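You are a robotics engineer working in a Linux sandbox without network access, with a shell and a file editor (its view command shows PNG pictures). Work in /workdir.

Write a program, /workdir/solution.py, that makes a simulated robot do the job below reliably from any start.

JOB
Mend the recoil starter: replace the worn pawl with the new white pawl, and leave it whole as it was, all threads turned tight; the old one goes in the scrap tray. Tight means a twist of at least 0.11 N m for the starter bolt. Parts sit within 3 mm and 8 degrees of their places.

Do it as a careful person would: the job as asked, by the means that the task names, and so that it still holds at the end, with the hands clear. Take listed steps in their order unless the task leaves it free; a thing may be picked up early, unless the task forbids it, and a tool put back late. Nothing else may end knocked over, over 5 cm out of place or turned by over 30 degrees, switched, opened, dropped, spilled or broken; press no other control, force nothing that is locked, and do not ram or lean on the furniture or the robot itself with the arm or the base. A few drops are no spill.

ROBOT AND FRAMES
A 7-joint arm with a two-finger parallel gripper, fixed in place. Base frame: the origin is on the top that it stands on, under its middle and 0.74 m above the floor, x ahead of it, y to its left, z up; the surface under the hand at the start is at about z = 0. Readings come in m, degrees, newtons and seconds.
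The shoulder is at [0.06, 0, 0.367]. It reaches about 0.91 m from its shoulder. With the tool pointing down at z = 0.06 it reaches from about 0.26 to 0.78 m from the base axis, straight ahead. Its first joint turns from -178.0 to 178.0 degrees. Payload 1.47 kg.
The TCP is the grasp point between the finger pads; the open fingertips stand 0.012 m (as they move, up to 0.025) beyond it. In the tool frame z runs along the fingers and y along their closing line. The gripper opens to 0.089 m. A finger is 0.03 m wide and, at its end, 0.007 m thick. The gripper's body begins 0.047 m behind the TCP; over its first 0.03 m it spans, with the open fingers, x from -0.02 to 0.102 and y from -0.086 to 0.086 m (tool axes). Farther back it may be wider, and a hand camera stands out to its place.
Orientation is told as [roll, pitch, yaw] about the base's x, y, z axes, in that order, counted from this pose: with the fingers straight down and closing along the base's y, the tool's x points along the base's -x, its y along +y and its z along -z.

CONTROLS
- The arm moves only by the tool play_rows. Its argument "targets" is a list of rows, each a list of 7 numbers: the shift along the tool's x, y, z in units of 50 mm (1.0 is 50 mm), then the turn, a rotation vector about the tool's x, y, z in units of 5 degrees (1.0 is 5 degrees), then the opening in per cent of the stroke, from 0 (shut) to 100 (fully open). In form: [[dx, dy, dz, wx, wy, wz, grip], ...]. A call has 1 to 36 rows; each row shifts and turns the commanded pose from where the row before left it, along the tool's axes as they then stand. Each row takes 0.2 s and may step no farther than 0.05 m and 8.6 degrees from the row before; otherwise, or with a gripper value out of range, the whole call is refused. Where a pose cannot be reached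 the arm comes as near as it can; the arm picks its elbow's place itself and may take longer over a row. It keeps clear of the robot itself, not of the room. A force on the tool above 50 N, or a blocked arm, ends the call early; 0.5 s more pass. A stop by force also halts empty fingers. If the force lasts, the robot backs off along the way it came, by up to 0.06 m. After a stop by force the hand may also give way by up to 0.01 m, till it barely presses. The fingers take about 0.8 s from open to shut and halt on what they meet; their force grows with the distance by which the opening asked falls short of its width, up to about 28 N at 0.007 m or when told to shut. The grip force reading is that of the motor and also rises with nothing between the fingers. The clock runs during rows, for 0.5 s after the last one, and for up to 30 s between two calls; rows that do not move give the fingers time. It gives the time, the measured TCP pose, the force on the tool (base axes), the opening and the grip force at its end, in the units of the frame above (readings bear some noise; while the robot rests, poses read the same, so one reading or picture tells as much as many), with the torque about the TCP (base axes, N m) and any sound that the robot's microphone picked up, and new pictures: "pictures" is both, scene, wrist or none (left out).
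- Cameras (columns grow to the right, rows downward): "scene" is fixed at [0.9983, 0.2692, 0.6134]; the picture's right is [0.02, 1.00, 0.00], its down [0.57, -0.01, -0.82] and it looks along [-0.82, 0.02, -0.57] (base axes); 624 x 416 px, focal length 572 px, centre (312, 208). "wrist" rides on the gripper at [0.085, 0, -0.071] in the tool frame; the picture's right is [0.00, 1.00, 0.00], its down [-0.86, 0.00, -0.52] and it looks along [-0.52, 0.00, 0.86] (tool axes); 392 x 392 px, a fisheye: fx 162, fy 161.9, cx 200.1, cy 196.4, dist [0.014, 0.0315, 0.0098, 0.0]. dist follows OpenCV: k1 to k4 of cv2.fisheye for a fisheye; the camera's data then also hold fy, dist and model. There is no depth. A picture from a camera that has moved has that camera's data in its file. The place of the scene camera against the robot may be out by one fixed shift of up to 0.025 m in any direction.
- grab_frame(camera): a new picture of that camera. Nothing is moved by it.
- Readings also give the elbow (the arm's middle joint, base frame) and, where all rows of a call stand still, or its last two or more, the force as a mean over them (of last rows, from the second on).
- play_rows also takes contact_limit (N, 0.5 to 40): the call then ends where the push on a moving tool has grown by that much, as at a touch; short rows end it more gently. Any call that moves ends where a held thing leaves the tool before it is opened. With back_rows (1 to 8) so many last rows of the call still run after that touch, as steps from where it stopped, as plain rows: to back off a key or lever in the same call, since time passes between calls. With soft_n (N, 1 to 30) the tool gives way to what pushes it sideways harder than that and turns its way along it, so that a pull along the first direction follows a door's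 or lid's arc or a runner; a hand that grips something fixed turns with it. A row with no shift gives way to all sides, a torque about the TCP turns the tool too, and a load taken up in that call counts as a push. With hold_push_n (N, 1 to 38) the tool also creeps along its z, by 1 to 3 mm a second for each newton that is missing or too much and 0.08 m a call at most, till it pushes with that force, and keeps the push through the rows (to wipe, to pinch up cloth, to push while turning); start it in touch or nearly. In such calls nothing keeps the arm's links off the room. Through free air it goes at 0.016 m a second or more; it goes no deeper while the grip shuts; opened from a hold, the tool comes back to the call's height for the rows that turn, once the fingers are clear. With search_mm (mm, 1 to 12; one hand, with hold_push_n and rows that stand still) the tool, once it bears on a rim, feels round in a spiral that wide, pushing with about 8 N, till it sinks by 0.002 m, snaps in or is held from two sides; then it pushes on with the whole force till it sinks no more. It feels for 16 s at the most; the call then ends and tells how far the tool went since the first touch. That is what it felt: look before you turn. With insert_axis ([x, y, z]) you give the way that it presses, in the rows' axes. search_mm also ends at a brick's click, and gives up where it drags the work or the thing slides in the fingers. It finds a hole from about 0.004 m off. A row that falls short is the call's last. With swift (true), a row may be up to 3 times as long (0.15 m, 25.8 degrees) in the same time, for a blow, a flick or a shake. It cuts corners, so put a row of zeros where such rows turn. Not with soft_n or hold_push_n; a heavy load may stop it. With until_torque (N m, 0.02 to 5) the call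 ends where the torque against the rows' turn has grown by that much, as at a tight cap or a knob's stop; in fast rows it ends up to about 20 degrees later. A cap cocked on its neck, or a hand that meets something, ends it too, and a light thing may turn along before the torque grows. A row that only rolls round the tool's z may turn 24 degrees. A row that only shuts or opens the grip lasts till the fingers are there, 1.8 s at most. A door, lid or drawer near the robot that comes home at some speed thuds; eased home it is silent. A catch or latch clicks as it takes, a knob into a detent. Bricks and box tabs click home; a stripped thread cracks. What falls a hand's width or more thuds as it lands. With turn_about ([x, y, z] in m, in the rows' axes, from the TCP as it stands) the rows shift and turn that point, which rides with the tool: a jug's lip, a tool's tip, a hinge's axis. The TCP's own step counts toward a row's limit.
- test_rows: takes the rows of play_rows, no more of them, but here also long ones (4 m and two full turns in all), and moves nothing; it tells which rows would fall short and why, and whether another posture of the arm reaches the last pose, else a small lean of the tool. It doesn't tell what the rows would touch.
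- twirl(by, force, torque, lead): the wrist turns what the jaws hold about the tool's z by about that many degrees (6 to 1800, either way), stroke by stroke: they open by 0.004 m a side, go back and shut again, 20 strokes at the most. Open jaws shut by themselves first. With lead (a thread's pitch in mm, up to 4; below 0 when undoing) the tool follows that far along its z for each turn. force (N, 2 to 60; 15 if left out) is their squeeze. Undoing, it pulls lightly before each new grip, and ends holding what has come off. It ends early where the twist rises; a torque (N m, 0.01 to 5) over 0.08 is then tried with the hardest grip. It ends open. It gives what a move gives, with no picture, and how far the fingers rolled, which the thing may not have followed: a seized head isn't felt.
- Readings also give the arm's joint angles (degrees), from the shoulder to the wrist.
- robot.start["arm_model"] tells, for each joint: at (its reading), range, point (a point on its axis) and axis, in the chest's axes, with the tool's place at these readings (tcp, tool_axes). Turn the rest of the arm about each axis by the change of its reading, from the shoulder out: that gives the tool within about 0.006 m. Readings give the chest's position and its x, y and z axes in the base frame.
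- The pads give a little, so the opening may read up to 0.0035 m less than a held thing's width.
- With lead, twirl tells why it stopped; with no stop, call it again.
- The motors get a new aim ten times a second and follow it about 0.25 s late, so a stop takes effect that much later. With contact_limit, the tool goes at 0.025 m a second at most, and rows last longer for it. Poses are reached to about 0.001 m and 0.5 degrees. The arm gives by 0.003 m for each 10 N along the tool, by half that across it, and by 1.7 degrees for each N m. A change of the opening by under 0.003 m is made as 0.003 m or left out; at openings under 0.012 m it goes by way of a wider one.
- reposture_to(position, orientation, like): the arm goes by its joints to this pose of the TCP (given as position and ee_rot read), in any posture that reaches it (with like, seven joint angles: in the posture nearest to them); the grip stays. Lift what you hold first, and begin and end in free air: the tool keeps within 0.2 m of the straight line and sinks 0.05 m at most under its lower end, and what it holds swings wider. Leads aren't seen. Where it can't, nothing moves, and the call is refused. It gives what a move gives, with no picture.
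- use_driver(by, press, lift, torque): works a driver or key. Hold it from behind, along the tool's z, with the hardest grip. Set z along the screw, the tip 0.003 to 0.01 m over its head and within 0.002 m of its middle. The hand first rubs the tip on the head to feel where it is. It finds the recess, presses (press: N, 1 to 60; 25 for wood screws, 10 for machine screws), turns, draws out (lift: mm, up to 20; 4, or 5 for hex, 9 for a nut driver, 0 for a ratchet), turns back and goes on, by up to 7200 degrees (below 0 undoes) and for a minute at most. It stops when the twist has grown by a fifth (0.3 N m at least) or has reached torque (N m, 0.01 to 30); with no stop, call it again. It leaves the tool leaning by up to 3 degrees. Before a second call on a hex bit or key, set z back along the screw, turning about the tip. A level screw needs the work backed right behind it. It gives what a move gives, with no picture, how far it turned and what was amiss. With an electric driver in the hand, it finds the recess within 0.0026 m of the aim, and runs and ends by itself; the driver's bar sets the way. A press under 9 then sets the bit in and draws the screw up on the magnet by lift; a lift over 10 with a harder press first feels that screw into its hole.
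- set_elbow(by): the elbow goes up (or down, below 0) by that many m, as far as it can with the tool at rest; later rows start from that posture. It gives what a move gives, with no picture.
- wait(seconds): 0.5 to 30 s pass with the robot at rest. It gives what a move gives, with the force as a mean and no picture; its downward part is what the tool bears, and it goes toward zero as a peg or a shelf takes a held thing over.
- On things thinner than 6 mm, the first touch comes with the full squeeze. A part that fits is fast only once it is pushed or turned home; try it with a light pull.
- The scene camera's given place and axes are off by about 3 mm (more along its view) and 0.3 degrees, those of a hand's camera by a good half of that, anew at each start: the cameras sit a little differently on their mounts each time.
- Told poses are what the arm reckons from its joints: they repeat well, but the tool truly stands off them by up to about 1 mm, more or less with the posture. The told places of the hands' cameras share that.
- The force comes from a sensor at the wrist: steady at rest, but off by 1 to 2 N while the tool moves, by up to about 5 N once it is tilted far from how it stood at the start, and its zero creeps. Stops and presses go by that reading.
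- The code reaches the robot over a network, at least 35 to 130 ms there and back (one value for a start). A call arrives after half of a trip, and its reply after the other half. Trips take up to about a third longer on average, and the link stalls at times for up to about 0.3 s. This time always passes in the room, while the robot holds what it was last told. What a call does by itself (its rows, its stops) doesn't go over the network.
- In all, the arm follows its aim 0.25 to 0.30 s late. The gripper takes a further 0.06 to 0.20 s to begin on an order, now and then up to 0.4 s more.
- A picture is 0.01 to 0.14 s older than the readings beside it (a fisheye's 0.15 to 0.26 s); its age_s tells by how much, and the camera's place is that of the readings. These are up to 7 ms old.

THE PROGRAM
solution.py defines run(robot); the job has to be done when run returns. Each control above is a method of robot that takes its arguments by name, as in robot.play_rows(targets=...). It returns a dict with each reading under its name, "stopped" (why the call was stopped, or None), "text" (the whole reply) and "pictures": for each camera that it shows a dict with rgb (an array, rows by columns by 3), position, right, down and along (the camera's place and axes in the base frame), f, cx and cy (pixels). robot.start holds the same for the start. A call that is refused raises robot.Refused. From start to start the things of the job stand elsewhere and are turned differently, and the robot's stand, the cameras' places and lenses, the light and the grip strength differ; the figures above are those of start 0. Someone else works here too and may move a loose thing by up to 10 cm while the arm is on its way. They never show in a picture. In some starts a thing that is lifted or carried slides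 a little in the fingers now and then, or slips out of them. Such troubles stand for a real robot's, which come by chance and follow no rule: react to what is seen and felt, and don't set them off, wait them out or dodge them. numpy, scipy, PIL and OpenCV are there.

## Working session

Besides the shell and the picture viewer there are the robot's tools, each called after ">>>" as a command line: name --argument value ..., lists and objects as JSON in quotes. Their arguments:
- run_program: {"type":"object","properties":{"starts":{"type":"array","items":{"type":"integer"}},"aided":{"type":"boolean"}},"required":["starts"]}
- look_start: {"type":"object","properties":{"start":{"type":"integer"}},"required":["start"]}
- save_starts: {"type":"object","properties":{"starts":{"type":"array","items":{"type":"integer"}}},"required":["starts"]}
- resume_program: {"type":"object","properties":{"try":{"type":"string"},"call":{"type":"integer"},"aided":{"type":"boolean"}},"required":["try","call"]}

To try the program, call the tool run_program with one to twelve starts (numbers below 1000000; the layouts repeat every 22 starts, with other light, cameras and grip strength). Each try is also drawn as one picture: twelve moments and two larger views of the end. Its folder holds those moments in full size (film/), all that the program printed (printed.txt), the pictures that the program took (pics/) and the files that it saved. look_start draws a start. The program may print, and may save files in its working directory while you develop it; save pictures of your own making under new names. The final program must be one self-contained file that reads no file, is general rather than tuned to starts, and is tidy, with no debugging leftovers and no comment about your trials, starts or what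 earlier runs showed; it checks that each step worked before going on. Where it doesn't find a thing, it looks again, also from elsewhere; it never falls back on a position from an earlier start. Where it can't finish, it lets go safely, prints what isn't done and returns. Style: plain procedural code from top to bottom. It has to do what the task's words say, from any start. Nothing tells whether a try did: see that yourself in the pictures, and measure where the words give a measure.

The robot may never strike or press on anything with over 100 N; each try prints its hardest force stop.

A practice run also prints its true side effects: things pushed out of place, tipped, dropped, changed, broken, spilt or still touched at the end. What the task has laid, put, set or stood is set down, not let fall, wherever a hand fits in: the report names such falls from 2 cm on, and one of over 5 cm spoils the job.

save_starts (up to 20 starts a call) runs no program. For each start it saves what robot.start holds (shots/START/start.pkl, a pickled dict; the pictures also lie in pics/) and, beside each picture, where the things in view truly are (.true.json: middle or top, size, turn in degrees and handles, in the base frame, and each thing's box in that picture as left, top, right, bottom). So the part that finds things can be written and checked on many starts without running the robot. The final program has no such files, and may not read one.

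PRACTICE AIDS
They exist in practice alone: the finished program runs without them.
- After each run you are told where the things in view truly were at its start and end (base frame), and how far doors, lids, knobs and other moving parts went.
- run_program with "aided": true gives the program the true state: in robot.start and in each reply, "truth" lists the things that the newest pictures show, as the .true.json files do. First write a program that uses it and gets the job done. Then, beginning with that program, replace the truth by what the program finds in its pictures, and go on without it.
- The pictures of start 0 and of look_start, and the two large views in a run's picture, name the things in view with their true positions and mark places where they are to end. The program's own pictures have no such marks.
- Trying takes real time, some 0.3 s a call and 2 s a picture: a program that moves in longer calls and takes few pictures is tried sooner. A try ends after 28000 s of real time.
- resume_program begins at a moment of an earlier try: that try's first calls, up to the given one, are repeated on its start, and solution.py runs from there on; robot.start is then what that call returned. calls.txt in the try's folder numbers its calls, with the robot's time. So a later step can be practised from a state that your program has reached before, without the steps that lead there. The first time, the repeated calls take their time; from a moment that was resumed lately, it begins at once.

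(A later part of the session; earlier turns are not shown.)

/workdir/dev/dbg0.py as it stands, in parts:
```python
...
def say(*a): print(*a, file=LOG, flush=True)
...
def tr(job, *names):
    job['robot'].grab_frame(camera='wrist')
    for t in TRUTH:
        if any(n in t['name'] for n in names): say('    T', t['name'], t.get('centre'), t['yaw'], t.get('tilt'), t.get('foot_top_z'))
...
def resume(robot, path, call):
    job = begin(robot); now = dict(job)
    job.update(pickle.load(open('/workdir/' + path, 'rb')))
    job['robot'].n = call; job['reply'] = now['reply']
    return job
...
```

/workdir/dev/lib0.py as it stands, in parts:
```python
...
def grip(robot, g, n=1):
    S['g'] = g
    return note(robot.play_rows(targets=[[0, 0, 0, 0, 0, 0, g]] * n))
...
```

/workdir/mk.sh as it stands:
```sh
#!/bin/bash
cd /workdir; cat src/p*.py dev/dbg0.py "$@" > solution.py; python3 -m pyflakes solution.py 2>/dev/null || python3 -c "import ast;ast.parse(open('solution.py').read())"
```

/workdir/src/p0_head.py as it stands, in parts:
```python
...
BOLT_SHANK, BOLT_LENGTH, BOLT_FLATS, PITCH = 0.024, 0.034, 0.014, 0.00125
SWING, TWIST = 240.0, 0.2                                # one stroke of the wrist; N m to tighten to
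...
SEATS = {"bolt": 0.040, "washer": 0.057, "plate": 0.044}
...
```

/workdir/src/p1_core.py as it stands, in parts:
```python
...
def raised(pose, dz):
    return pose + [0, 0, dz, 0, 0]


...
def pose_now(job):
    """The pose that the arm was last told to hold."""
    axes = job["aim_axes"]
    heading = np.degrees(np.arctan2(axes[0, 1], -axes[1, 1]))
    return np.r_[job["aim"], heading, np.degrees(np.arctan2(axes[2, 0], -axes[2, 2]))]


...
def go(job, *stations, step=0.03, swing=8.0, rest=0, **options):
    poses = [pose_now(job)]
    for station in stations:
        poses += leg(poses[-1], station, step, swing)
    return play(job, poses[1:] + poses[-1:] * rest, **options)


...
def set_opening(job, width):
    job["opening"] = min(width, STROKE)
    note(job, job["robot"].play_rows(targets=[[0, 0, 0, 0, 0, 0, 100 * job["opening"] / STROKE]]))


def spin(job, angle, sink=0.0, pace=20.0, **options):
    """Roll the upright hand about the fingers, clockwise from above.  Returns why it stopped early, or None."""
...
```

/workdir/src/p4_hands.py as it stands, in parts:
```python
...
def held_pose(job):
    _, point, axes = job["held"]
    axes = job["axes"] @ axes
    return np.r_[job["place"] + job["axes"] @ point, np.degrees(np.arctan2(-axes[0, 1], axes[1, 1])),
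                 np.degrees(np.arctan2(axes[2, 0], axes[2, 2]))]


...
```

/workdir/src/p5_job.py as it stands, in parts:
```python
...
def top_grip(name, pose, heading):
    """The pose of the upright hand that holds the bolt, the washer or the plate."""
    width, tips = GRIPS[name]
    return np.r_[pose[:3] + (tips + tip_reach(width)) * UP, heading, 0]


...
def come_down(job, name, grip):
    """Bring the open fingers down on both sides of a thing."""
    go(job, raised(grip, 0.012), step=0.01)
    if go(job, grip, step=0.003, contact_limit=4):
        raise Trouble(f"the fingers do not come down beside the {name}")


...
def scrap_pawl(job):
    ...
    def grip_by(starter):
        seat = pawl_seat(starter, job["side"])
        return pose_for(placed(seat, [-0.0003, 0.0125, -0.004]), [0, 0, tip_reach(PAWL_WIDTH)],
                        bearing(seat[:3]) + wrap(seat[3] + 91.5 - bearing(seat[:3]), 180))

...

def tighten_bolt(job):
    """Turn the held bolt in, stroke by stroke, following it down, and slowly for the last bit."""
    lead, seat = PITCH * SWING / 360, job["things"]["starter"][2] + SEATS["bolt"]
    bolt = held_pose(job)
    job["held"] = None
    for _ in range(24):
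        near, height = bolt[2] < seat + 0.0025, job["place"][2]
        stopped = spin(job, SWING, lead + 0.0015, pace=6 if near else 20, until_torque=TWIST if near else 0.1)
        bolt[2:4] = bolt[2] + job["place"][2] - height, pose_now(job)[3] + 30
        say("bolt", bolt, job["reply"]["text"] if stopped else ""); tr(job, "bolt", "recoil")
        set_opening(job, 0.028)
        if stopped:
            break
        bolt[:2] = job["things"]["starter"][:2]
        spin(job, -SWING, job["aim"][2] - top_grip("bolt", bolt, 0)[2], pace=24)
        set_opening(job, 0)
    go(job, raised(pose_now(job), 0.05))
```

```bash
cd /workdir && cat > lg <<'E'
#!/bin/bash
# lg run from to : compact log
sed -n "/$2/,/${3:-ZZZZ}/p" runs/$1/log.txt | grep -v '^    T.*\(scrap\|leaflet\|timber\)' | sed 's/ q \[[^]]*\]//; s/: the force on the tool changed.*//; s/  */ /g' | cut -c1-${4:-150}
E
chmod +x lg; ./lg 018_start2 'SAVED open' TROUBLE; echo; ./lg 018_start4 'SAVED open' 'SAVED inserted'
```

```text
SAVED open call 135
 T guide plate [0.373, 0.304, 0.007] -2.0 0 [0.0, 0.013]
#136 worn_side
 #137 play 262.9 [0.2344, 0.2137, 0.1095] [-41.6 0. ] err [-0.1 0.4 0.4] F [-0.3, 0.2, -0.3] M -0.01 w 0.0357 
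 = worn_side 0
 #139 set_opening 264.2 [0.2344, 0.2137, 0.1095] [-41.6 0. ] err [-0.1 0.4 0.4] F [0.0, 0.5, -0.1] M -0.01 w 0.0204 
#139 hover starter .
 #140 play 269.4 [0.3292, 0.1774, 0.1034] [84.5 -0. ] err [-0.3 -0.1 -0.1] F [-0.2, 0.0, -0.1] M -0.01 w 0.0204 
 = hover ([ 0.2976 0.1566 -0.0002 352.9804 0. ], .)
#141 come_down worn pawl [ 0.329 0.1774 0.0584 84.4804 0. ]
 #142 play 270.9 [0.3289, 0.1778, 0.0702] [84.5 0. ] err [-0.1 0.3 -0.2] F [0.2, 0.3, -0.5] M 0.0 w 0.0204 
 #143 play[4] 272.6 [0.3297, 0.1773, 0.0595] [84.5 0. ] err [ 0.6 -0.1 0.1] F [-0.3, 0.5, 0.2] M 0.0 w 0.0204 stopped in row 4
TROUBLE the fingers do not come down beside the worn pawl

SAVED open call 135
 T guide plate [0.117, 0.372, 0.007] 67.0 0 [0.0, 0.013]
#136 worn_side
 #137 play 252.8 [0.2293, 0.2535, 0.1095] [56.3 -0. ] err [-0.2 -0. 0.4] F [0.0, 0.2, 0.1] M -0.01 w 0.0381 
 = worn_side 0
 #139 set_opening 254.0 [0.2293, 0.2536, 0.1095] [56.3 -0. ] err [-0.2 0.1 0.4] F [0.1, 0.1, 0.1] M -0.02 w 0.0208 
#139 hover starter .
 #140 play 258.4 [0.282, 0.3612, 0.1038] [133.3 -0. ] err [ 0.1 -0.4 0.1] F [0.1, -0.2, 0.1] M -0.01 w 0.0208 
 = hover ([ 0.2772 0.3242 -0.0001 401.9376 0. ], .)
#141 come_down worn pawl [ 0.2822 0.3616 0.0585 133.4376 0. ]
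 #142 play 259.8 [0.2823, 0.3616, 0.0703] [133.4 0. ] err [ 0.1 0. -0.1] F [-0.1, 0.0, 0.3] M 0.0 w 0.0208 
 #143 play[4] 261.2 [0.2824, 0.3621, 0.0593] [133.4 0. ] err [0.2 0.4 0.8] F [-0.4, -0.9, 2.8] M 0.0 w 0.0208 
#143 shut_on worn pawl [ 0.2908 0.3525 0.0374 401.9376 0. ] 0.0120
 #144 set_opening 262.4 [0.2826, 0.3626, 0.0592] [133.4 0. ] err [0.4 0.9 0.7] F [0.2, 0.3, 2.6] M 0.01 w 0.0115 
 #145 play 263.8 [0.282, 0.3619, 0.079] [133.4 0. ] err [-0.2 0.2 0.4] F [0.0, -0.3, 0.0] M -0.01 w 0.0115 
#145 find tray
 #146 play 267.8 [0.5077, 0.4575, 0.1694] [127.9 -0. ] err [0.1 0.6 0.3] F [-0.1, 0.1, 0.2] M 0.0 w 0.0115 
#147 recognise tray . [ 0.4553 0.5238 0. 34.1412 0. ] 0.1400
 = recognise [ 0.4553 0.524 0. 34.232 0. ]
 = find [ 0.4553 0.524 0. 34.232 0. ]
#147 set_down [ 0.4631 0.5343 0.0418 52.9712 0. ]
 #148 play 272.6 [0.4631, 0.5347, 0.0517] [53. -0.] err [ 0. 0.3 -0.1] F [0.0, -0.2, 0.0] M 0.0 w 0.0115 
 #149 play[3.0] 274.7 [0.4634, 0.535, 0.0415] [53. -0.] err [0.3 0.5 0.2] F [-0.1, -0.2, 0.8] M -0.01 w 0.0115 stopped in row 7
#149 let_go
 #150 set_opening 275.9 [0.4634, 0.535, 0.0414] [53. -0.] err [0.3 0.5 0.1] F [0.1, -0.1, 0.3] M -0.01 w 0.023 
 #151 play 277.2 [0.463, 0.5342, 0.0666] [53. -0.] err [-0.1 -0.2 0.3] F [-0.3, 0.1, 0.0] M -0.01 w 0.023 
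 = let_go [ 0.4556 0.5247 0.0197 -38.4624 0.1 ]
SAVED scrap call 151
 T worn pawl [0.457, 0.525, 0.011] -36.0 22 [-0.006, 0.028]
#152 find pawl 142.9533
 #153 play 281.4 [0.5038, 0.2612, 0.0994] [144.6 -0. ] err [0. 0.5 0.3] F [-0.1, 0.2, 0.0] M 0.0 w 0.023 
#154 recognise pawl . [ 0.4345 0.3099 0.0057 142.9533 90. ] 0.1400
 = recognise [ 0.4346 0.31 0.0057 142.5973 90. ]
 = find [ 0.4346 0.31 0.0057 142.5973 90. ]
 #155 set_opening 282.9 [0.5038, 0.2613, 0.0993] [144.6 -0. ] err [0. 0.6 0.2] F [-0.2, 0.3, 0.1] M 0.0 w 0.0483 
 #156 play 286.5 [0.4481, 0.2996, 0.0583] [142.6 65. ] err [-0.5 0.4 -0.5] F [-0.2, 0.3, 0.7] M 0.01 w 0.0483 
#156 take_from_bench pawl [ 0.4346 0.31 0.0057 142.5973 90. ] [ 0.4487 0.2991 0.0239 142.5973 65. ] 0.0360
 #157 play 287.3 [0.4487, 0.2997, 0.0421] [142.6 65. ] err [-0. 0.5 0.1] F [-0.3, 0.4, 0.9] M 0.02 w 0.0483 
 #158 play[3] 289.5 [0.4491, 0.2996, 0.0237] [142.6 65. ] err [0.3 0.4 0.1] F [-0.7, 0.6, 1.3] M 0.03 w 0.0483 stopped in row 8
 #159 play 290.3 [0.4487, 0.2996, 0.0247] [142.6 65. ] err [-0.1 0.4 -0.4] F [-0.5, 0.6, 0.8] M 0.01 w 0.0483 
#159 shut_on pawl [ 0.4346 0.31 0.0061 142.5973 90. ] 0.0360
 #160 set_opening 292.1 [0.4488, 0.2996, 0.0248] [142.6 65. ] err [ 0. 0.4 -0.3] F [-0.7, 0.5, 1.0] M -0.02 w 0.0358 
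 #161 play 293.3 [0.4485, 0.2995, 0.0395] [142.6 65. ] err [-0.3 0.2 -0.5] F [-0.3, 0.7, 1.0] M 0.05 w 0.0358 
#161 hover starter .
 #163 play 301.9 [0.3044, 0.3648, 0.1005] [ 41.9 -25. ] err [-0.3 -0.2 0.1] F [-0.3, 0.2, 0.4] M 0.01 w 0.0358 
 = hover ([ 0.2775 0.3242 0.0002 401.4172 0. ], .)
#164 fit_in [ 0.3054 0.3647 0.0658 401.4172 -25. ] 0.0070
 #165 play 304.3 [0.3052, 0.3646, 0.0692] [ 41.4 -25. ] err [-0.2 -0.1 -0.5] F [-0.3, 0.2, 0.7] M 0.01 w 0.0358 
 #166 play[3.0] 306.5 [0.3054, 0.3648, 0.0612] [ 41.4 -25. ] err [0. 0.1 0.2] F [0.0, 0.4, 1.0] M 0.02 w 0.0358 stopped in row 8
#166 let_go 0.0400 0.0080
 #167 set_opening 307.7 [0.3054, 0.3648, 0.0611] [ 41.4 -25. ] err [0. 0.1 0.1] F [-0.2, 0.2, 0.5] M 0.01 w 0.0442 
 #168 play 309.1 [0.305, 0.3643, 0.1013] [ 41.4 -25. ] err [-0.3 -0.4 0.2] F [-0.3, 0.1, 0.5] M 0.01 w 0.0442 
 = let_go [ 0.2914 0.3524 0.0436 41.5 -0.1 ]
SAVED fit call 168
 T recoil starter [0.284, 0.329, 0.031] 42.0 0 [0.0, 0.061]
 T white pawl [0.264, 0.295, 0.032] -139.0 0 [0.022, 0.043]
 T white pawl [0.292, 0.352, 0.032] 42.0 0 [0.022, 0.043]
 #170 play 312.1 [0.2134, 0.2679, 0.1101] [41.2 0. ] err [-0.1 -0.3 0.9] F [0.2, -0.2, 0.2] M 0.0 w 0.0442 
 #172 set_opening 313.1 [0.2134, 0.2679, 0.11] [41.2 0. ] err [-0.1 -0.3 0.8] F [0.0, 0.1, 0.1] M 0.0 w 0.0381 
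#172 hover plate .
 #173 play 316.4 [0.116, 0.3716, 0.0802] [81.5 -0. ] err [-0. -0.5 0.2] F [-0.1, 0.0, 0.1] M -0.01 w 0.0381 
 = hover ([ 0.1159 0.3719 0.0001 66.9401 -0.2186], .)
#174 come_down plate [ 0.1159 0.3719 0.03 81.4529 0. ]
 #175 play 317.8 [0.1153, 0.3719, 0.0426] [81.5 0. ] err [-0.5 -0. 0.5] F [0.0, 0.1, 0.2] M 0.0 w 0.0381 
 #176 play[4] 319.4 [0.1163, 0.3716, 0.0299] [81.5 0. ] err [ 0.3 -0.3 -0.1] F [-0.2, -0.2, 0.0] M 0.0 w 0.0381 
#176 shut_on plate [ 0.1159 0.3719 0.0001 66.9401 -0.2186] 0.0240
 #177 set_opening 320.6 [0.1152, 0.3718, 0.0303] [81.5 0. ] err [-0.8 -0.1 0.3] F [-0.6, 0.3, 0.3] M 0.01 w 0.0256 
 #178 play 321.8 [0.1159, 0.3709, 0.0453] [81.5 0. ] err [-0.1 -0.8 0.2] F [-0.2, 0.1, -0.7] M -0.01 w 0.0256 
#178 hover starter .
 #179 play 325.4 [0.2774, 0.3241, 0.1113] [56. 0.] err [ 0. 0.1 -0.1] F [-0.3, -0.1, -0.4] M 0.0 w 0.0256 
 = hover ([ 0.2775 0.3239 0.0002 401.4857 0. ], .)
#180 fit_in [ 0.2773 0.3236 0.0914 415.9985 0. ] 0.0170
 #181 play 327.3 [0.2772, 0.3239, 0.0955] [56. 0.] err [-0.1 0.2 0.1] F [-0.1, 0.0, -0.4] M -0.01 w 0.0256 
 #182 play[3.0] 331.1 [0.2773, 0.324, 0.0741] [56. 0.] err [-0. 0.3 0.2] F [-0.1, -0.3, 0.3] M 0.0 w 0.0256 stopped in row 16
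#182 let_go 0.0400
 #183 set_opening 332.1 [0.2773, 0.324, 0.074] [56. 0.] err [-0. 0.3 0.1] F [0.0, 0.1, 0.1] M -0.01 w 0.0381 
 #184 play 333.5 [0.2771, 0.3227, 0.1141] [56. 0.] err [-0.2 -0.9 0.2] F [0.0, 0.2, 0.0] M -0.01 w 0.0381 
 = let_go [ 0.2775 0.3243 0.0439 41.5404 -0.0758]
 T white pawl [0.292, 0.352, 0.032] 42.0 0 [0.022, 0.043]
 T guide plate [0.278, 0.324, 0.051] 42.0 0 [0.044, 0.057]
 #186 set_opening 334.5 [0.2772, 0.3229, 0.1142] [56. 0.] err [-0.1 -0.7 0.3] F [0.0, 0.2, -0.1] M -0.01 w 0.0467 
#186 hover washer .
 #187 play 337.5 [0.2599, 0.4684, 0.0746] [66.9 -0. ] err [ 0. -0.2 -0.1] F [-0.1, 0.0, 0.3] M -0.01 w 0.0467 
 = hover ([ 0.2598 0.4682 -0. 52.5547 0.1217], .)
#188 take_from_bench washer [ 0.2598 0.4682 -0. 52.5547 0.1217] [ 0.2598 0.4682 0.0247 66.8868 0. ] 0.0330
 #189 play 338.6 [0.2596, 0.4689, 0.0427] [66.9 0. ] err [-0.2 0.6 -0. ] F [0.0, 0.0, 0.2] M -0.01 w 0.0467 
 #190 play[3] 340.8 [0.2593, 0.4684, 0.0233] [66.9 0. ] err [-0.4 0.2 0.1] F [0.1, 0.1, 0.7] M 0.0 w 0.0467 stopped in row 8
 #191 play 341.6 [0.2601, 0.4685, 0.0254] [66.9 0. ] err [ 0.3 0.2 -0.1] F [0.0, -0.2, -0.2] M -0.01 w 0.0467 
#191 shut_on washer [ 0.2598 0.4682 -0.0001 52.5547 0.1217] 0.0330
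 #192 set_opening 343.4 [0.2602, 0.4686, 0.0256] [66.9 0. ] err [0.4 0.3 0.1] F [-0.2, 0.1, 0.4] M -0.01 w 0.0339 
 #193 play 344.5 [0.26, 0.4683, 0.0404] [66.9 0. ] err [ 0.2 0. -0.1] F [-0.1, 0.2, -0.1] M 0.0 w 0.0339 
#193 hover starter .
 #194 play 348.1 [0.2775, 0.3241, 0.1073] [55.8 -0. ] err [-0.2 -0.1 0.3] F [-0.2, 0.1, 0.3] M 0.0 w 0.0339 
 = hover ([ 0.2774 0.3236 0.0001 401.4874 0. ], .)
#195 fit_in [ 0.2776 0.3239 0.0868 415.8194 0. ] 0.0040
 #196 play 350.0 [0.2777, 0.324, 0.0912] [55.8 0. ] err [0.1 0. 0.3] F [-0.1, 0.0, -0.2] M -0.01 w 0.0339 
 #197 play[3.0] 351.7 [0.2773, 0.3239, 0.0856] [55.8 0. ] err [-0.3 -0. -0.1] F [0.0, 0.2, -0.2] M 0.0 w 0.0339 stopped in row 6
 #198 play 353.1 [0.2786, 0.3239, 0.0904] [55.8 0. ] err [ 0.1 -0. -0.4] F [0.1, 0.0, -0.2] M -0.01 w 0.0339 
 #199 play[3.0] 354.8 [0.2779, 0.3241, 0.0859] [55.8 0. ] err [-0.5 0.1 -0. ] F [-0.2, -0.3, 0.3] M 0.0 w 0.0339 stopped in row 6
 #200 play 356.0 [0.2781, 0.3243, 0.091] [55.8 0. ] err [ 0. -0.4 0.2] F [-0.1, 0.1, 0.0] M -0.01 w 0.0339 
 #201 play[3.0] 357.6 [0.2779, 0.3244, 0.086] [55.8 0. ] err [-0.1 -0.2 -0. ] F [0.2, -0.1, 0.2] M 0.0 w 0.0339 stopped in row 5
 #202 play 358.8 [0.2764, 0.3251, 0.0911] [55.8 0. ] err [-0.6 0.3 0.2] F [0.0, -0.1, 0.1] M -0.01 w 0.0339 
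 #203 play[3.0] 360.5 [0.2768, 0.3242, 0.086] [55.8 0. ] err [-0.2 -0.5 -0.1] F [-0.1, -0.2, 0.0] M 0.0 w 0.0339 stopped in row 6
 #204 play 361.7 [0.2767, 0.3243, 0.0907] [55.8 0. ] err [-0. 0.3 -0.1] F [-0.3, -0.2, -0.1] M -0.01 w 0.0339 
 #205 play[3.0] 363.4 [0.2769, 0.324, 0.0857] [55.8 0. ] err [ 0.2 -0. -0.1] F [-0.1, -0.3, -0.2] M 0.0 w 0.0339 stopped in row 6
 #206 play 364.6 [0.277, 0.3234, 0.0909] [55.8 0. ] err [-0.1 0.2 0.1] F [-0.1, 0.0, 0.1] M -0.01 w 0.0339 
 #207 play[3.0] 366.7 [0.2775, 0.3235, 0.0829] [55.8 0. ] err [0.3 0.2 0.2] F [-0.1, -0.2, 0.8] M -0.01 w 0.0339 stopped in row 8
#207 let_go 0.0400
 #208 set_opening 367.9 [0.2776, 0.3235, 0.0829] [55.8 0. ] err [0.4 0.2 0.2] F [-0.1, 0.0, 0.0] M 0.0 w 0.0454 
 #209 play 369.3 [0.277, 0.3233, 0.1223] [55.8 0. ] err [-0.2 0. -0.4] F [0.2, 0.1, -0.1] M -0.01 w 0.0454 
 = let_go [ 0.2772 0.3232 0.0572 41.7548 0.3155]
SAVED closed call 209
 T brake washer [0.279, 0.324, 0.06] 42.0 0 [0.057, 0.062]
 #211 set_opening 370.5 [0.2769, 0.3232, 0.1222] [55.8 0. ] err [-0.3 -0.1 -0.5] F [0.1, -0.1, -0.3] M -0.01 w 0.0294 
#211 hover block .
 #212 play 373.9 [0.5149, 0.3814, 0.0958] [40.3 0. ] err [-0.5 -0.1 -0.3] F [0.0, 0.2, 0.1] M 0.0 w 0.0294 
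 = hover ([ 0.5086 0.3913 0. 34.0046 0. ], .)
#213 come_down bolt [ 0.5154 0.3814 0.0562 40.2262 0. ]
 #214 play 375.2 [0.5153, 0.3822, 0.0683] [40.2 0. ] err [-0.1 0.7 0.1] F [-0.1, -0.1, 0.3] M -0.01 w 0.0294 
 #215 play[4] 376.8 [0.515, 0.3811, 0.0559] [40.2 0. ] err [-0.3 -0.2 -0.2] F [0.0, -0.1, -0.1] M -0.01 w 0.0294 
#215 shut_on bolt [ 0.5154 0.3814 0.005 70.2262 0. ] 0.0140
 #216 set_opening 377.9 [0.515, 0.3812, 0.0559] [40.2 0. ] err [-0.3 -0.1 -0.2] F [0.2, -0.2, 0.2] M -0.01 w 0.0141 
 #217 play 379.1 [0.5154, 0.3812, 0.0742] [40.2 0. ] err [ 0.1 -0.1 0. ] F [0.1, 0.0, 0.0] M -0.01 w 0.0141 
#217 hover starter .
 #218 play 384.9 [0.2777, 0.324, 0.1274] [176.1 0. ] err [0.1 0.4 0.3] F [0.1, 0.0, -0.1] M 0.0 w 0.0141 
 = hover ([ 0.2776 0.3243 0.0001 401.5079 0. ], .)
#219 fit_in [ 0.2779 0.3243 0.112 176.1347 0. ] 0.0130
 #220 play 386.6 [0.2781, 0.3241, 0.1165] [176.1 -0. ] err [ 0.1 -0.2 0.4] F [-0.1, -0.3, -0.1] M -0.01 w 0.0141 
 #221 play[3.0] 389.9 [0.2779, 0.3235, 0.0984] [176.1 -0. ] err [-0. -0.6 -0.7] F [0.2, 0.4, -2.4] M 0.0 w 0.0141 stopped in row 14
SAVED inserted call 221
```

```bash
cd /workdir && ./lg 018_start4 'SAVED inserted' Traceback 200
```

```text
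SAVED inserted call 221
 T starter bolt [0.277, 0.323, 0.064] -94.0 0 [0.047, 0.081]
 #223 spin[20, 0.1] 393.4 [0.2784, 0.3245, 0.0975] [-63.9 -0. ] err [0.5 0.4 0.7] F [0.3, 1.8, 2.0] M 0.01 w 0.0141 
bolt [ 0.2775 0.3235 0.0466 -33.8653 0.0497] 
 T recoil starter [0.286, 0.328, 0.031] 38.0 0 [0.0, 0.061]
 T starter bolt [0.28, 0.323, 0.064] 26.0 0 [0.047, 0.081]
 #225 set_opening 395.0 [0.278, 0.3241, 0.0968] [-63.9 -0. ] err [ 0.1 -0. 0. ] F [0.0, 0.0, 0.1] M -0.01 w 0.0282 
 #226 spin[24] 397.6 [0.2779, 0.3246, 0.0977] [176.1 0. ] err [-0. 0.5 -0.1] F [0.0, -0.3, 0.3] M -0.01 w 0.0282 
 #227 set_opening 398.8 [0.278, 0.3242, 0.0975] [176.1 0. ] err [ 0.1 0.1 -0.3] F [-0.3, -1.0, 0.3] M 0.0 w 0.0141 
 #228 spin[20, 0.1] 401.8 [0.2778, 0.3229, 0.0963] [-63.9 -0. ] err [-0.1 -1.2 0.9] F [-0.8, -3.1, 4.3] M 0.01 w 0.0141 
bolt [ 0.2776 0.3243 0.0454 -33.8653 0.0497] 
 T recoil starter [0.285, 0.328, 0.031] 37.0 0 [0.0, 0.061]
 T starter bolt [0.278, 0.323, 0.063] 146.0 0 [0.046, 0.08]
 #230 set_opening 403.4 [0.2778, 0.3229, 0.0963] [-63.9 -0. ] err [-0.1 -1.2 0.9] F [0.1, 0.0, 0.3] M 0.0 w 0.0282 
 #231 spin[24] 406.1 [0.2787, 0.3245, 0.0964] [176.1 0. ] err [ 0.8 0.4 -0.2] F [0.3, -0.2, 0.0] M 0.0 w 0.0282 
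 #232 set_opening 407.3 [0.2782, 0.3245, 0.0963] [176.1 0. ] err [ 0.3 0.4 -0.3] F [-0.1, -0.7, 0.0] M 0.0 w 0.0141 
 #233 spin[20, 0.1] 410.3 [0.2787, 0.325, 0.0952] [-63.9 -0. ] err [0.8 0.9 1. ] F [1.1, 1.5, 2.5] M -0.02 w 0.0141 
bolt [ 0.2776 0.3243 0.0443 -33.8653 0.0497] 
 T recoil starter [0.287, 0.329, 0.031] 35.0 0 [0.0, 0.061]
 T starter bolt [0.28, 0.324, 0.062] -94.0 0 [0.045, 0.079]
 #235 set_opening 411.5 [0.2783, 0.3243, 0.0937] [-63.9 -0. ] err [ 0.4 0.2 -0.5] F [-0.1, 0.1, 0.0] M 0.0 w 0.0282 
 #236 spin[24] 414.2 [0.2781, 0.3239, 0.0949] [176.1 0. ] err [ 0.2 -0.2 -0.6] F [0.0, 0.0, 0.1] M -0.01 w 0.0282 
 #237 set_opening 415.4 [0.2781, 0.3241, 0.095] [176.1 0. ] err [ 0.2 -0. -0.5] F [0.0, 0.0, 0.2] M 0.0 w 0.0141 
 #238 spin[20, 0.1] 418.4 [0.2789, 0.3224, 0.094] [-63.9 -0. ] err [ 1. -1.7 0.9] F [-1.9, -4.9, 8.4] M 0.01 w 0.0141 
bolt [ 0.2776 0.3243 0.0433 -33.8653 0.0497] 
 T recoil starter [0.285, 0.328, 0.031] 35.0 0 [0.0, 0.061]
 T starter bolt [0.279, 0.323, 0.061] 26.0 0 [0.044, 0.078]
 #240 set_opening 419.8 [0.2789, 0.3223, 0.0939] [-63.9 -0. ] err [ 1. -1.8 0.8] F [0.0, -0.2, 0.0] M 0.0 w 0.0282 
 #241 spin[24] 422.4 [0.2783, 0.3244, 0.0933] [176.1 0. ] err [ 0.4 0.3 -1.2] F [-0.2, -0.2, 0.2] M 0.0 w 0.0282 
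 #242 set_opening 423.6 [0.2783, 0.3244, 0.0933] [176.1 0. ] err [ 0.4 0.3 -1.2] F [-0.3, -0.4, 0.1] M 0.01 w 0.0141 
 #243 spin[20, 0.1] 426.6 [0.278, 0.3243, 0.0923] [-63.9 -0. ] err [0.1 0.2 0.2] F [-1.4, -0.9, 3.2] M 0.01 w 0.0141 
bolt [ 0.2776 0.3243 0.0423 -33.8653 0.0497] 
 T recoil starter [0.286, 0.328, 0.031] 35.0 0 [0.0, 0.061]
 T starter bolt [0.279, 0.324, 0.06] 145.0 0 [0.043, 0.077]
 #245 set_opening 427.6 [0.2783, 0.3243, 0.0913] [-63.9 -0. ] err [ 0.4 0.2 -0.8] F [-0.1, 0.3, 0.1] M -0.01 w 0.0282 
 #246 spin[24] 430.2 [0.2777, 0.3248, 0.0924] [176.1 0. ] err [-0.2 0.7 -1.1] F [-0.2, 0.1, 0.2] M 0.0 w 0.0282 
 #247 set_opening 431.8 [0.2777, 0.3244, 0.0923] [176.1 0. ] err [-0.2 0.3 -1.2] F [-0.1, 0.1, 0.1] M 0.01 w 0.0141 
Traceback (most recent call last):
```

```bash
cd /workdir && cp runs/018_start4/job_inserted.pkl keep/j/018_4_ins.pkl; cp runs/018_start4/job_fit.pkl keep/j/018_4_fit.pkl; cp runs/018_start4/job_scrap.pkl keep/j/018_4_scrap.pkl; mkdir -p keep/018_4 && cp runs/018_start4/pics/* runs/018_start4/log.txt keep/018_4/; python3 - <<'E'
s=open('src/p5_job.py').read()
a=s.index('def tighten_bolt')
s=s[:a]+'''def tighten_bolt(job):
    """Turn the bolt in, stroke by stroke, following it down, and slowly for the last bit."""
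    lead, starter = PITCH * SWING / 360, job["things"]["starter"]
    bolt = held_pose(job)
    job["held"] = None
    set_opening(job, 0.028)
    bolt[:2] = starter[:2]
    go(job, top_grip("bolt", bolt, pose_now(job)[3]))
    for _ in range(24):
        set_opening(job, 0)
        near, height = bolt[2] < starter[2] + SEATS["bolt"] + 0.0025, job["place"][2]
        stopped = spin(job, SWING, lead + 0.0025, pace=7 if near else 20, until_torque=TWIST if near else 0.1)
        bolt[2:4] = bolt[2] - np.clip(height - job["place"][2], 0, lead), pose_now(job)[3] + 30
        say("bolt", bolt, job["reply"]["text"] if stopped else ""); tr(job, "bolt", "recoil")
        if stopped:
            for k in range(6):
                spin(job, 3, pace=1.5); tr(job, "bolt", "recoil")
        set_opening(job, 0.028)
        if stopped:
            break
        spin(job, -SWING, job["aim"][2] - top_grip("bolt", bolt, 0)[2], pace=24)
    go(job, raised(pose_now(job), 0.05))
'''
s=s.replace("[-0.0003, 0.0125, -0.004]","[-0.0003, 0.0135, -0.0028]")
s=s.replace('''    if go(job, grip, step=0.003, contact_limit=4):''','''    if go(job, grip, step=0.003, contact_limit=4) and job["place"][2] > grip[2] + 0.002:''')
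open('src/p5_job.py','w').write(s)
E
cat > dev/e14.py <<'E'
def run(robot):
    job = resume(robot, 'keep/j/018_4_ins.pkl', 221)
    tighten_bolt(job)
E
./mk.sh dev/e14.py
```

```text
(no output)
```

>>> resume_program --try "018_start4" --call 221 --aided true

```text
start 4: the program ran to its end; ended at 499 s after 64 calls; force stops 0; side effects: none; picture: runs/019_start4/film.png
truly, at the start (base frame, m): recoil starter middle [0.284, 0.329, 0.031], turned 41.0 degrees; white pawl middle [0.428, 0.234, 0.011], turned 147.0 degrees; guide plate middle [0.278, 0.324, 0.051], turned 41.0 degrees; brake washer middle [0.278, 0.324, 0.059], turned 41.0 degrees; starter bolt middle [0.278, 0.324, 0.057], turned 41.0 degrees; scrap top [0.456, 0.523, 0.004], turned 34.0 degrees; starter leaflet middle [0.007, 0.518, 0.133], turned 36.0 degrees; length of timber middle [-0.238, 0.245, 0.019], turned 121.0 degrees
truly, at the end (base frame, m): recoil starter middle [0.282, 0.317, 0.031], turned -69.0 degrees; white pawl middle [0.3, 0.302, 0.032], turned -69.0 degrees; guide plate middle [0.279, 0.325, 0.051], turned -69.0 degrees; brake washer middle [0.279, 0.324, 0.059], turned -70.0 degrees; starter bolt middle [0.279, 0.325, 0.057], turned 146.0 degrees; worn pawl middle [0.457, 0.525, 0.011], turned -36.0 degrees; scrap top [0.456, 0.523, 0.004], turned 34.0 degrees; pawl block middle [0.51, 0.391, 0.008], turned 35.0 degrees; scrap tray middle [0.456, 0.523, 0.015], turned 34.0 degrees; starter leaflet middle [0.007, 0.518, 0.133], turned 36.0 degrees
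```

```bash
cd /workdir && ./lg 019_start4 . ZZZ 300 | grep -v 'set_opening\|spin\[24'
```

```text
 #223 play 392.3 [0.2782, 0.3245, 0.099] [176.1 -0. ] err [0.6 0.2 0.3] F [-0.2, -0.1, 0.0] M -0.01 w 0.0282 
 #225 spin[20, 0.1] 396.5 [0.2779, 0.3276, 0.098] [-63.9 -0. ] err [0.3 3.3 2.7] F [-0.9, 1.8, 6.0] M 0.01 w 0.0141 
bolt [ 0.2776 0.3243 0.0467 -33.8653 0.0497] 
 T recoil starter [0.286, 0.331, 0.031] 40.0 0 [0.0, 0.061]
 T starter bolt [0.279, 0.326, 0.064] 26.0 0 [0.047, 0.081]
 #230 spin[20, 0.1] 404.9 [0.2789, 0.3237, 0.096] [-63.9 -0. ] err [ 1.3 -0.6 1.5] F [-1.1, -3.3, 9.7] M 0.01 w 0.0141 
bolt [ 0.2776 0.3243 0.0458 -33.8653 0.0497] 
 T recoil starter [0.285, 0.329, 0.031] 39.0 0 [0.0, 0.061]
 T starter bolt [0.279, 0.324, 0.063] 146.0 0 [0.046, 0.08]
 #235 spin[20, 0.1] 413.3 [0.2787, 0.3242, 0.0954] [-63.9 -0. ] err [ 1.1 -0.1 1.7] F [-0.2, -3.6, 9.7] M 0.01 w 0.0141 
bolt [ 0.2776 0.3243 0.045 -33.8653 0.0497] 
 T recoil starter [0.285, 0.329, 0.031] 39.0 0 [0.0, 0.061]
 T starter bolt [0.279, 0.324, 0.062] -95.0 0 [0.045, 0.079]
 #240 spin[20, 0.1] 422.3 [0.279, 0.3231, 0.095] [-63.9 -0. ] err [ 1.4 -1.2 2.2] F [-0.9, -4.4, 10.9] M 0.01 w 0.0141 
bolt [ 0.2776 0.3243 0.0442 -33.8653 0.0497] 
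 T recoil starter [0.285, 0.329, 0.031] 39.0 0 [0.0, 0.061]
 T starter bolt [0.279, 0.324, 0.061] 26.0 0 [0.044, 0.078]
 #245 spin[20, 0.1] 430.9 [0.2786, 0.3239, 0.0934] [-63.9 -0. ] err [ 1. -0.4 1.4] F [-0.4, -3.5, 9.8] M 0.01 w 0.0141 
bolt [ 0.2776 0.3243 0.0433 -33.8653 0.0497] 
 T recoil starter [0.285, 0.329, 0.031] 39.0 0 [0.0, 0.061]
 T starter bolt [0.279, 0.324, 0.06] 146.0 0 [0.043, 0.077]
 #250 spin[20, 0.1] 439.1 [0.2788, 0.3233, 0.0919] [-63.9 -0. ] err [ 1.2 -1. 0.7] F [-0.4, -2.7, 10.2] M 0.01 w 0.0141 
bolt [ 0.2776 0.3243 0.0425 -33.8653 0.0497] 
 T recoil starter [0.285, 0.329, 0.031] 39.0 0 [0.0, 0.061]
 T starter bolt [0.279, 0.324, 0.059] -94.0 0 [0.042, 0.076]
 #255 spin[7, 0.2] 451.9 [0.2785, 0.3241, 0.091] [-63.9 -0. ] err [ 0.9 -0.2 0.7] F [1.2, -3.3, 10.2] M 0.0 w 0.0141 
bolt [ 0.2776 0.3243 0.0417 -33.8653 0.0497] 
 T recoil starter [0.285, 0.329, 0.031] 39.0 0 [0.0, 0.061]
 T starter bolt [0.279, 0.324, 0.059] 25.0 0 [0.042, 0.076]
 #260 spin[7, 0.2] 464.9 [0.2787, 0.3233, 0.0906] [-63.9 -0. ] err [ 1.1 -1. 1.1] F [-1.2, -2.6, 9.9] M 0.02 w 0.0141 
bolt [ 0.2776 0.3243 0.0408 -33.8653 0.0497] 
 T recoil starter [0.285, 0.329, 0.031] 39.0 0 [0.0, 0.061]
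 T starter bolt [0.279, 0.324, 0.058] 146.0 0 [0.041, 0.075]
 #265 spin[7, 0.2] 478.0 [0.2785, 0.3235, 0.0889] [-63.9 -0. ] err [ 0.9 -0.8 0.2] F [-0.3, -3.0, 7.5] M 0.1 w 0.0141 
bolt [ 0.2776 0.3243 0.04 -33.8653 0.0497] 
 T recoil starter [0.285, 0.329, 0.031] 39.0 0 [0.0, 0.061]
 T starter bolt [0.279, 0.324, 0.057] -94.0 0 [0.04, 0.074]
 #270 spin[7, 0.2] 490.6 [0.2785, 0.3244, 0.0887] [71.9 0. ] err [ 0.9 0.1 -1. ] F [0.0, 0.1, 1.5] M -0.06 w 0.0141 stopped in row 16: the torque grew by the amount asked; the commanded 
bolt [ 0.2776 0.3243 0.04 101.9 0.0497] time: 490.6
position: [0.2785, 0.3244, 0.0887]
ee_rot: [0.0, 0.1, -108.1]
contact_force: [0.0, 0.1, 1.5]
moment: [0.02, -0.05, -0.06]
width: 0.0141
finger_force: 27.4
joint angles: [69.1, 16.3, -11.5, 145.1, 9.9, 19.0, -23.1]
elbow: [0.117, 0.1191, 0.634]
joints allow a turn about the tool's z of: [230.0, -210.0]
chest position: [-0.0, 0.0001, 0.3669]
chest axes: [[1.0, 0.0, 0.0], [0.0, 1.0, 0.0], [0.0, 0.0, 1.0]]
stopped in row 16: the torque grew by the amount asked; the commanded pose is now the measured one
 T recoil starter [0.284, 0.318, 0.031] -52.0 0 [0.0, 0.061]
 T starter bolt [0.279, 0.324, 0.057] 163.0 0 [0.04, 0.074]
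 #272 spin[1.5] 491.6 [0.2782, 0.3249, 0.0887] [68.9 0. ] err [ 0.6 0.6 -1. ] F [0.3, -0.4, 0.6] M 0.11 w 0.0141 
 T recoil starter [0.283, 0.318, 0.031] -55.0 0 [0.0, 0.061]
 T starter bolt [0.279, 0.324, 0.057] 161.0 0 [0.04, 0.074]
 #274 spin[1.5] 492.6 [0.2779, 0.3251, 0.0885] [65.9 0. ] err [ 0.3 0.8 -1.2] F [-0.1, 0.0, 0.8] M 0.11 w 0.0141 
 T recoil starter [0.283, 0.318, 0.031] -57.0 0 [0.0, 0.061]
 T starter bolt [0.278, 0.325, 0.057] 158.0 0 [0.04, 0.074]
 #276 spin[1.5] 493.6 [0.2783, 0.3253, 0.0885] [62.9 0. ] err [ 0.7 1. -1.2] F [-1.1, -0.5, 0.8] M 0.08 w 0.0141 
 T recoil starter [0.283, 0.318, 0.031] -60.0 0 [0.0, 0.061]
 T starter bolt [0.279, 0.325, 0.057] 155.0 0 [0.04, 0.074]
 #278 spin[1.5] 494.7 [0.2788, 0.3252, 0.0884] [59.9 0. ] err [ 1.2 0.9 -1.3] F [0.3, 0.0, 0.1] M 0.09 w 0.0141 
 T recoil starter [0.283, 0.317, 0.031] -63.0 0 [0.0, 0.061]
 T starter bolt [0.279, 0.325, 0.057] 152.0 0 [0.04, 0.074]
 #280 spin[1.5] 495.7 [0.2786, 0.3251, 0.0884] [56.9 0. ] err [ 1. 0.8 -1.3] F [-0.4, -0.1, 0.2] M 0.13 w 0.0141 
 T recoil starter [0.282, 0.317, 0.031] -66.0 0 [0.0, 0.061]
 T starter bolt [0.279, 0.325, 0.057] 149.0 0 [0.04, 0.074]
 #282 spin[1.5] 496.8 [0.2785, 0.3252, 0.0885] [53.9 0. ] err [ 0.9 0.9 -1.2] F [-0.2, -0.4, 0.3] M 0.07 w 0.0141 
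 T recoil starter [0.282, 0.317, 0.031] -69.0 0 [0.0, 0.061]
 T starter bolt [0.279, 0.325, 0.057] 146.0 0 [0.04, 0.074]
 #285 play 499.0 [0.2782, 0.3245, 0.1386] [53.9 0. ] err [ 0.5 0.2 -1. ] F [-0.1, -0.1, -0.1] M -0.01 w 0.0282 
```

```bash
cd /workdir
cat > dev/e14.py <<'E'
def run(robot):
    job = resume(robot, 'keep/j/018_4_ins.pkl', 221)
    lead, starter = PITCH * SWING / 360, job["things"]["starter"]
    bolt = held_pose(job)
    job["held"] = None
    set_opening(job, 0.028)
    bolt[:2] = starter[:2]
    go(job, top_grip("bolt", bolt, pose_now(job)[3]))
    for _ in range(24):
        set_opening(job, 0)
        go(job, raised(pose_now(job), -0.006), step=0.003)
        stopped = spin(job, SWING, lead, pace=12, until_torque=0.06)
        bolt[2] -= lead
        tr(job, "bolt", "recoil")
        if stopped:
            job['aim'] = job['place']
            go(job, raised(pose_now(job), -0.008), step=0.003)
            for k in range(14):
                spin(job, 4, pace=2); tr(job, "bolt", "recoil"); say(job['reply'].get('sound'), [l for l in job['reply']['text'].split('\n') if 'sound' in l or 'heard' in l])
                if job['reply']['moment'][2] > 0.36: break
            go(job, raised(pose_now(job), 0.002), step=0.003)
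        go(job, raised(pose_now(job), 0.006), step=0.003)
        set_opening(job, 0.028)
        if stopped:
            break
        spin(job, -SWING, job["aim"][2] - top_grip("bolt", bolt, 0)[2], pace=24)
    go(job, raised(pose_now(job), 0.05))
E
./mk.sh dev/e14.py
```

```text
(no output)
```

>>> resume_program --try "018_start4" --call 221 --aided true

```text
start 4: the program ran to its end; ended at 539 s after 95 calls; force stops 0; side effects: none; picture: runs/020_start4/film.png
truly, at the start (base frame, m): recoil starter middle [0.284, 0.329, 0.031], turned 41.0 degrees; white pawl middle [0.428, 0.234, 0.011], turned 147.0 degrees; guide plate middle [0.278, 0.324, 0.051], turned 41.0 degrees; brake washer middle [0.278, 0.324, 0.059], turned 41.0 degrees; starter bolt middle [0.278, 0.324, 0.057], turned 41.0 degrees; scrap top [0.456, 0.523, 0.004], turned 34.0 degrees; starter leaflet middle [0.007, 0.518, 0.133], turned 36.0 degrees; length of timber middle [-0.238, 0.245, 0.019], turned 121.0 degrees
truly, at the end (base frame, m): recoil starter middle [0.285, 0.328, 0.031], turned 37.0 degrees; white pawl middle [0.262, 0.297, 0.032], turned -141.0 degrees; guide plate middle [0.278, 0.323, 0.051], turned 33.0 degrees; brake washer middle [0.278, 0.323, 0.059], turned 34.0 degrees; starter bolt middle [0.278, 0.323, 0.057], turned -113.0 degrees; worn pawl middle [0.457, 0.525, 0.011], turned -36.0 degrees; scrap top [0.456, 0.523, 0.004], turned 34.0 degrees; pawl block middle [0.51, 0.391, 0.008], turned 35.0 degrees; scrap tray middle [0.456, 0.523, 0.015], turned 34.0 degrees; starter leaflet middle [0.007, 0.518, 0.133], turned 36.0 degrees
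```

```bash
cd /workdir && ./lg 020_start4 . ZZZ 130 | grep -v 'set_opening\|spin\[24\|play\|None \[\]' | sed 's/T recoil starter \[[^]]*\]/S/; s/T starter bolt \[[^]]*\]/B/; s/ 0 \[0.0, 0.061\]//' | tr '\n' ' ' | sed 's/#/\n#/g'
```

```text
 
#226 spin[12, 0.06] 400.9 [0.2772, 0.328, 0.097] [-63.9 -0. ] err [-0.6 3.5 4.9] F [-3.7, 2.1, 9.3] M 0.01 w 0.0141   S 40.0  B 27.0 0 [0.047, 0.081]  
#233 spin[12, 0.06] 414.6 [0.2796, 0.3235, 0.0971] [-63.9 -0. ] err [ 1.6 -1.2 3.8] F [-0.3, -4.2, 11.6] M 0.01 w 0.0141   S 40.0  B 146.0 0 [0.046, 0.08]  
#240 spin[12, 0.06] 428.3 [0.2775, 0.325, 0.0946] [-63.9 -0. ] err [-0.5 0.2 4.3] F [-4.1, -1.6, 12.3] M 0.0 w 0.0141   S 39.0  B -93.0 0 [0.045, 0.079]  
#247 spin[12, 0.06] 444.1 [0.2785, 0.3241, 0.0947] [-63.9 -0. ] err [ 0.5 -0.7 3.4] F [-3.5, -5.2, 13.8] M 0.02 w 0.0141   S 39.0  B 26.0 0 [0.044, 0.078]  
#254 spin[12, 0.06] 459.9 [0.2795, 0.3234, 0.0927] [-63.9 -0. ] err [ 1.4 -1.5 4.2] F [-1.1, -5.7, 13.3] M 0.02 w 0.0141   S 39.0  B 146.0 0 [0.043, 0.077]  
#261 spin[12, 0.06] 474.2 [0.2779, 0.3248, 0.0922] [-63.9 -0. ] err [-0.3 -0.1 4.3] F [-3.4, -2.8, 13.0] M 0.02 w 0.0141   S 39.0  B -93.0 0 [0.042, 0.076]  
#268 spin[12, 0.06] 488.0 [0.2788, 0.3242, 0.0928] [-63.9 -0. ] err [ 0.6 -0.8 3.4] F [-1.1, -4.1, 12.6] M 0.0 w 0.0141   S 39.0  B 26.0 0 [0.042, 0.076]  
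#275 spin[12, 0.06] 503.7 [0.2789, 0.3239, 0.0909] [-63.9 -0. ] err [ 0.7 -1.1 4.8] F [-1.8, -3.5, 12.9] M 0.02 w 0.0141   S 39.0  B 146.0 0 [0.041, 0.075]  
#282 spin[12, 0.06] 517.5 [0.278, 0.3244, 0.0903] [-62.8 -0. ] err [-0.3 -0.6 4.9] F [-0.1, -0.4, 0.8] M -0.05 w 0.0141 stopped i  S 39.0  B -92.0 0 [0.04, 0.074]  
#285 spin[2] 519.7 [0.2778, 0.3246, 0.0885] [-66.8 -0. ] err [-0.3 0.1 6.1] F [-5.0, -4.8, 19.5] M 0.11 w 0.0141   S 39.0  B -96.0 0 [0.04, 0.074]  
#287 spin[2] 520.7 [0.278, 0.3247, 0.0885] [-70.8 -0. ] err [-0.1 0.2 6.1] F [-5.3, -5.2, 19.0] M 0.14 w 0.0141   S 39.0  B -99.0 0 [0.04, 0.074]  
#289 spin[2] 521.8 [0.278, 0.325, 0.0884] [-74.8 -0. ] err [-0.1 0.5 6. ] F [-5.2, -4.7, 18.7] M 0.17 w 0.0141   S 38.0  B -103.0 0 [0.04, 0.074]  
#291 spin[2] 522.9 [0.2786, 0.3253, 0.0882] [-78.8 -0. ] err [0.5 0.8 5.8] F [-3.2, -2.6, 16.8] M 0.28 w 0.0144   S 38.0  B -106.0 0 [0.04, 0.074]  
#293 spin[2] 523.9 [0.2787, 0.3254, 0.0882] [-82.8 -0. ] err [0.6 0.9 5.8] F [-3.3, -2.8, 17.3] M 0.27 w 0.0144   S 38.0  B -109.0 0 [0.04, 0.074]  
#295 spin[2] 525.0 [0.2791, 0.3263, 0.0879] [-86.8 -0. ] err [1. 1.8 5.5] F [-2.1, -1.7, 16.3] M 0.32 w 0.0144   S 37.0  B -112.0 0 [0.04, 0.074]  
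#297 spin[2] 526.0 [0.2792, 0.3266, 0.0879] [-90.8 -0. ] err [1.1 2.1 5.5] F [-2.0, -0.7, 15.2] M 0.22 w 0.0147   S 37.0  B -112.0 0 [0.04, 0.074]  
#299 spin[2] 527.1 [0.2792, 0.3269, 0.088] [-94.8 -0. ] err [1.1 2.4 5.6] F [-1.5, -1.0, 16.1] M 0.16 w 0.0154   S 37.0  B -112.0 0 [0.04, 0.074]  
#301 spin[2] 528.1 [0.2793, 0.327, 0.088] [-98.8 -0. ] err [1.2 2.5 5.6] F [-1.8, -0.4, 15.2] M 0.24 w 0.0157   S 37.0  B -113.0 0 [0.04, 0.074]  
#303 spin[2] 529.2 [0.2795, 0.3272, 0.0879] [-102.8 -0. ] err [1.4 2.7 5.5] F [-2.0, -0.3, 16.1] M 0.17 w 0.016   S 36.0  B -113.0 0 [0.04, 0.074]  
#305 spin[2] 530.2 [0.2796, 0.3271, 0.0879] [-106.8 -0. ] err [1.5 2.6 5.5] F [-2.1, -0.5, 15.6] M 0.18 w 0.016   S 36.0  B -113.0 0 [0.04, 0.074]  
#307 spin[2] 531.2 [0.2796, 0.3269, 0.0879] [-110.8 -0. ] err [1.5 2.4 5.5] F [-2.6, 0.3, 15.8] M 0.13 w 0.016   S 36.0  B -113.0 0 [0.04, 0.074]  
#309 spin[2] 532.3 [0.2796, 0.3267, 0.0878] [-114.8 -0. ] err [1.5 2.2 5.4] F [-2.2, -0.9, 16.2] M 0.13 w 0.016   S 36.0  B -113.0 0 [0.04, 0.074]  
#311 spin[2] 533.3 [0.2796, 0.3267, 0.0879] [-118.8 -0. ] err [1.5 2.2 5.5] F [-2.2, -0.3, 15.6] M 0.12 w 0.016   S 36.0  B -113.0 0 [0.04, 0.074] 
```

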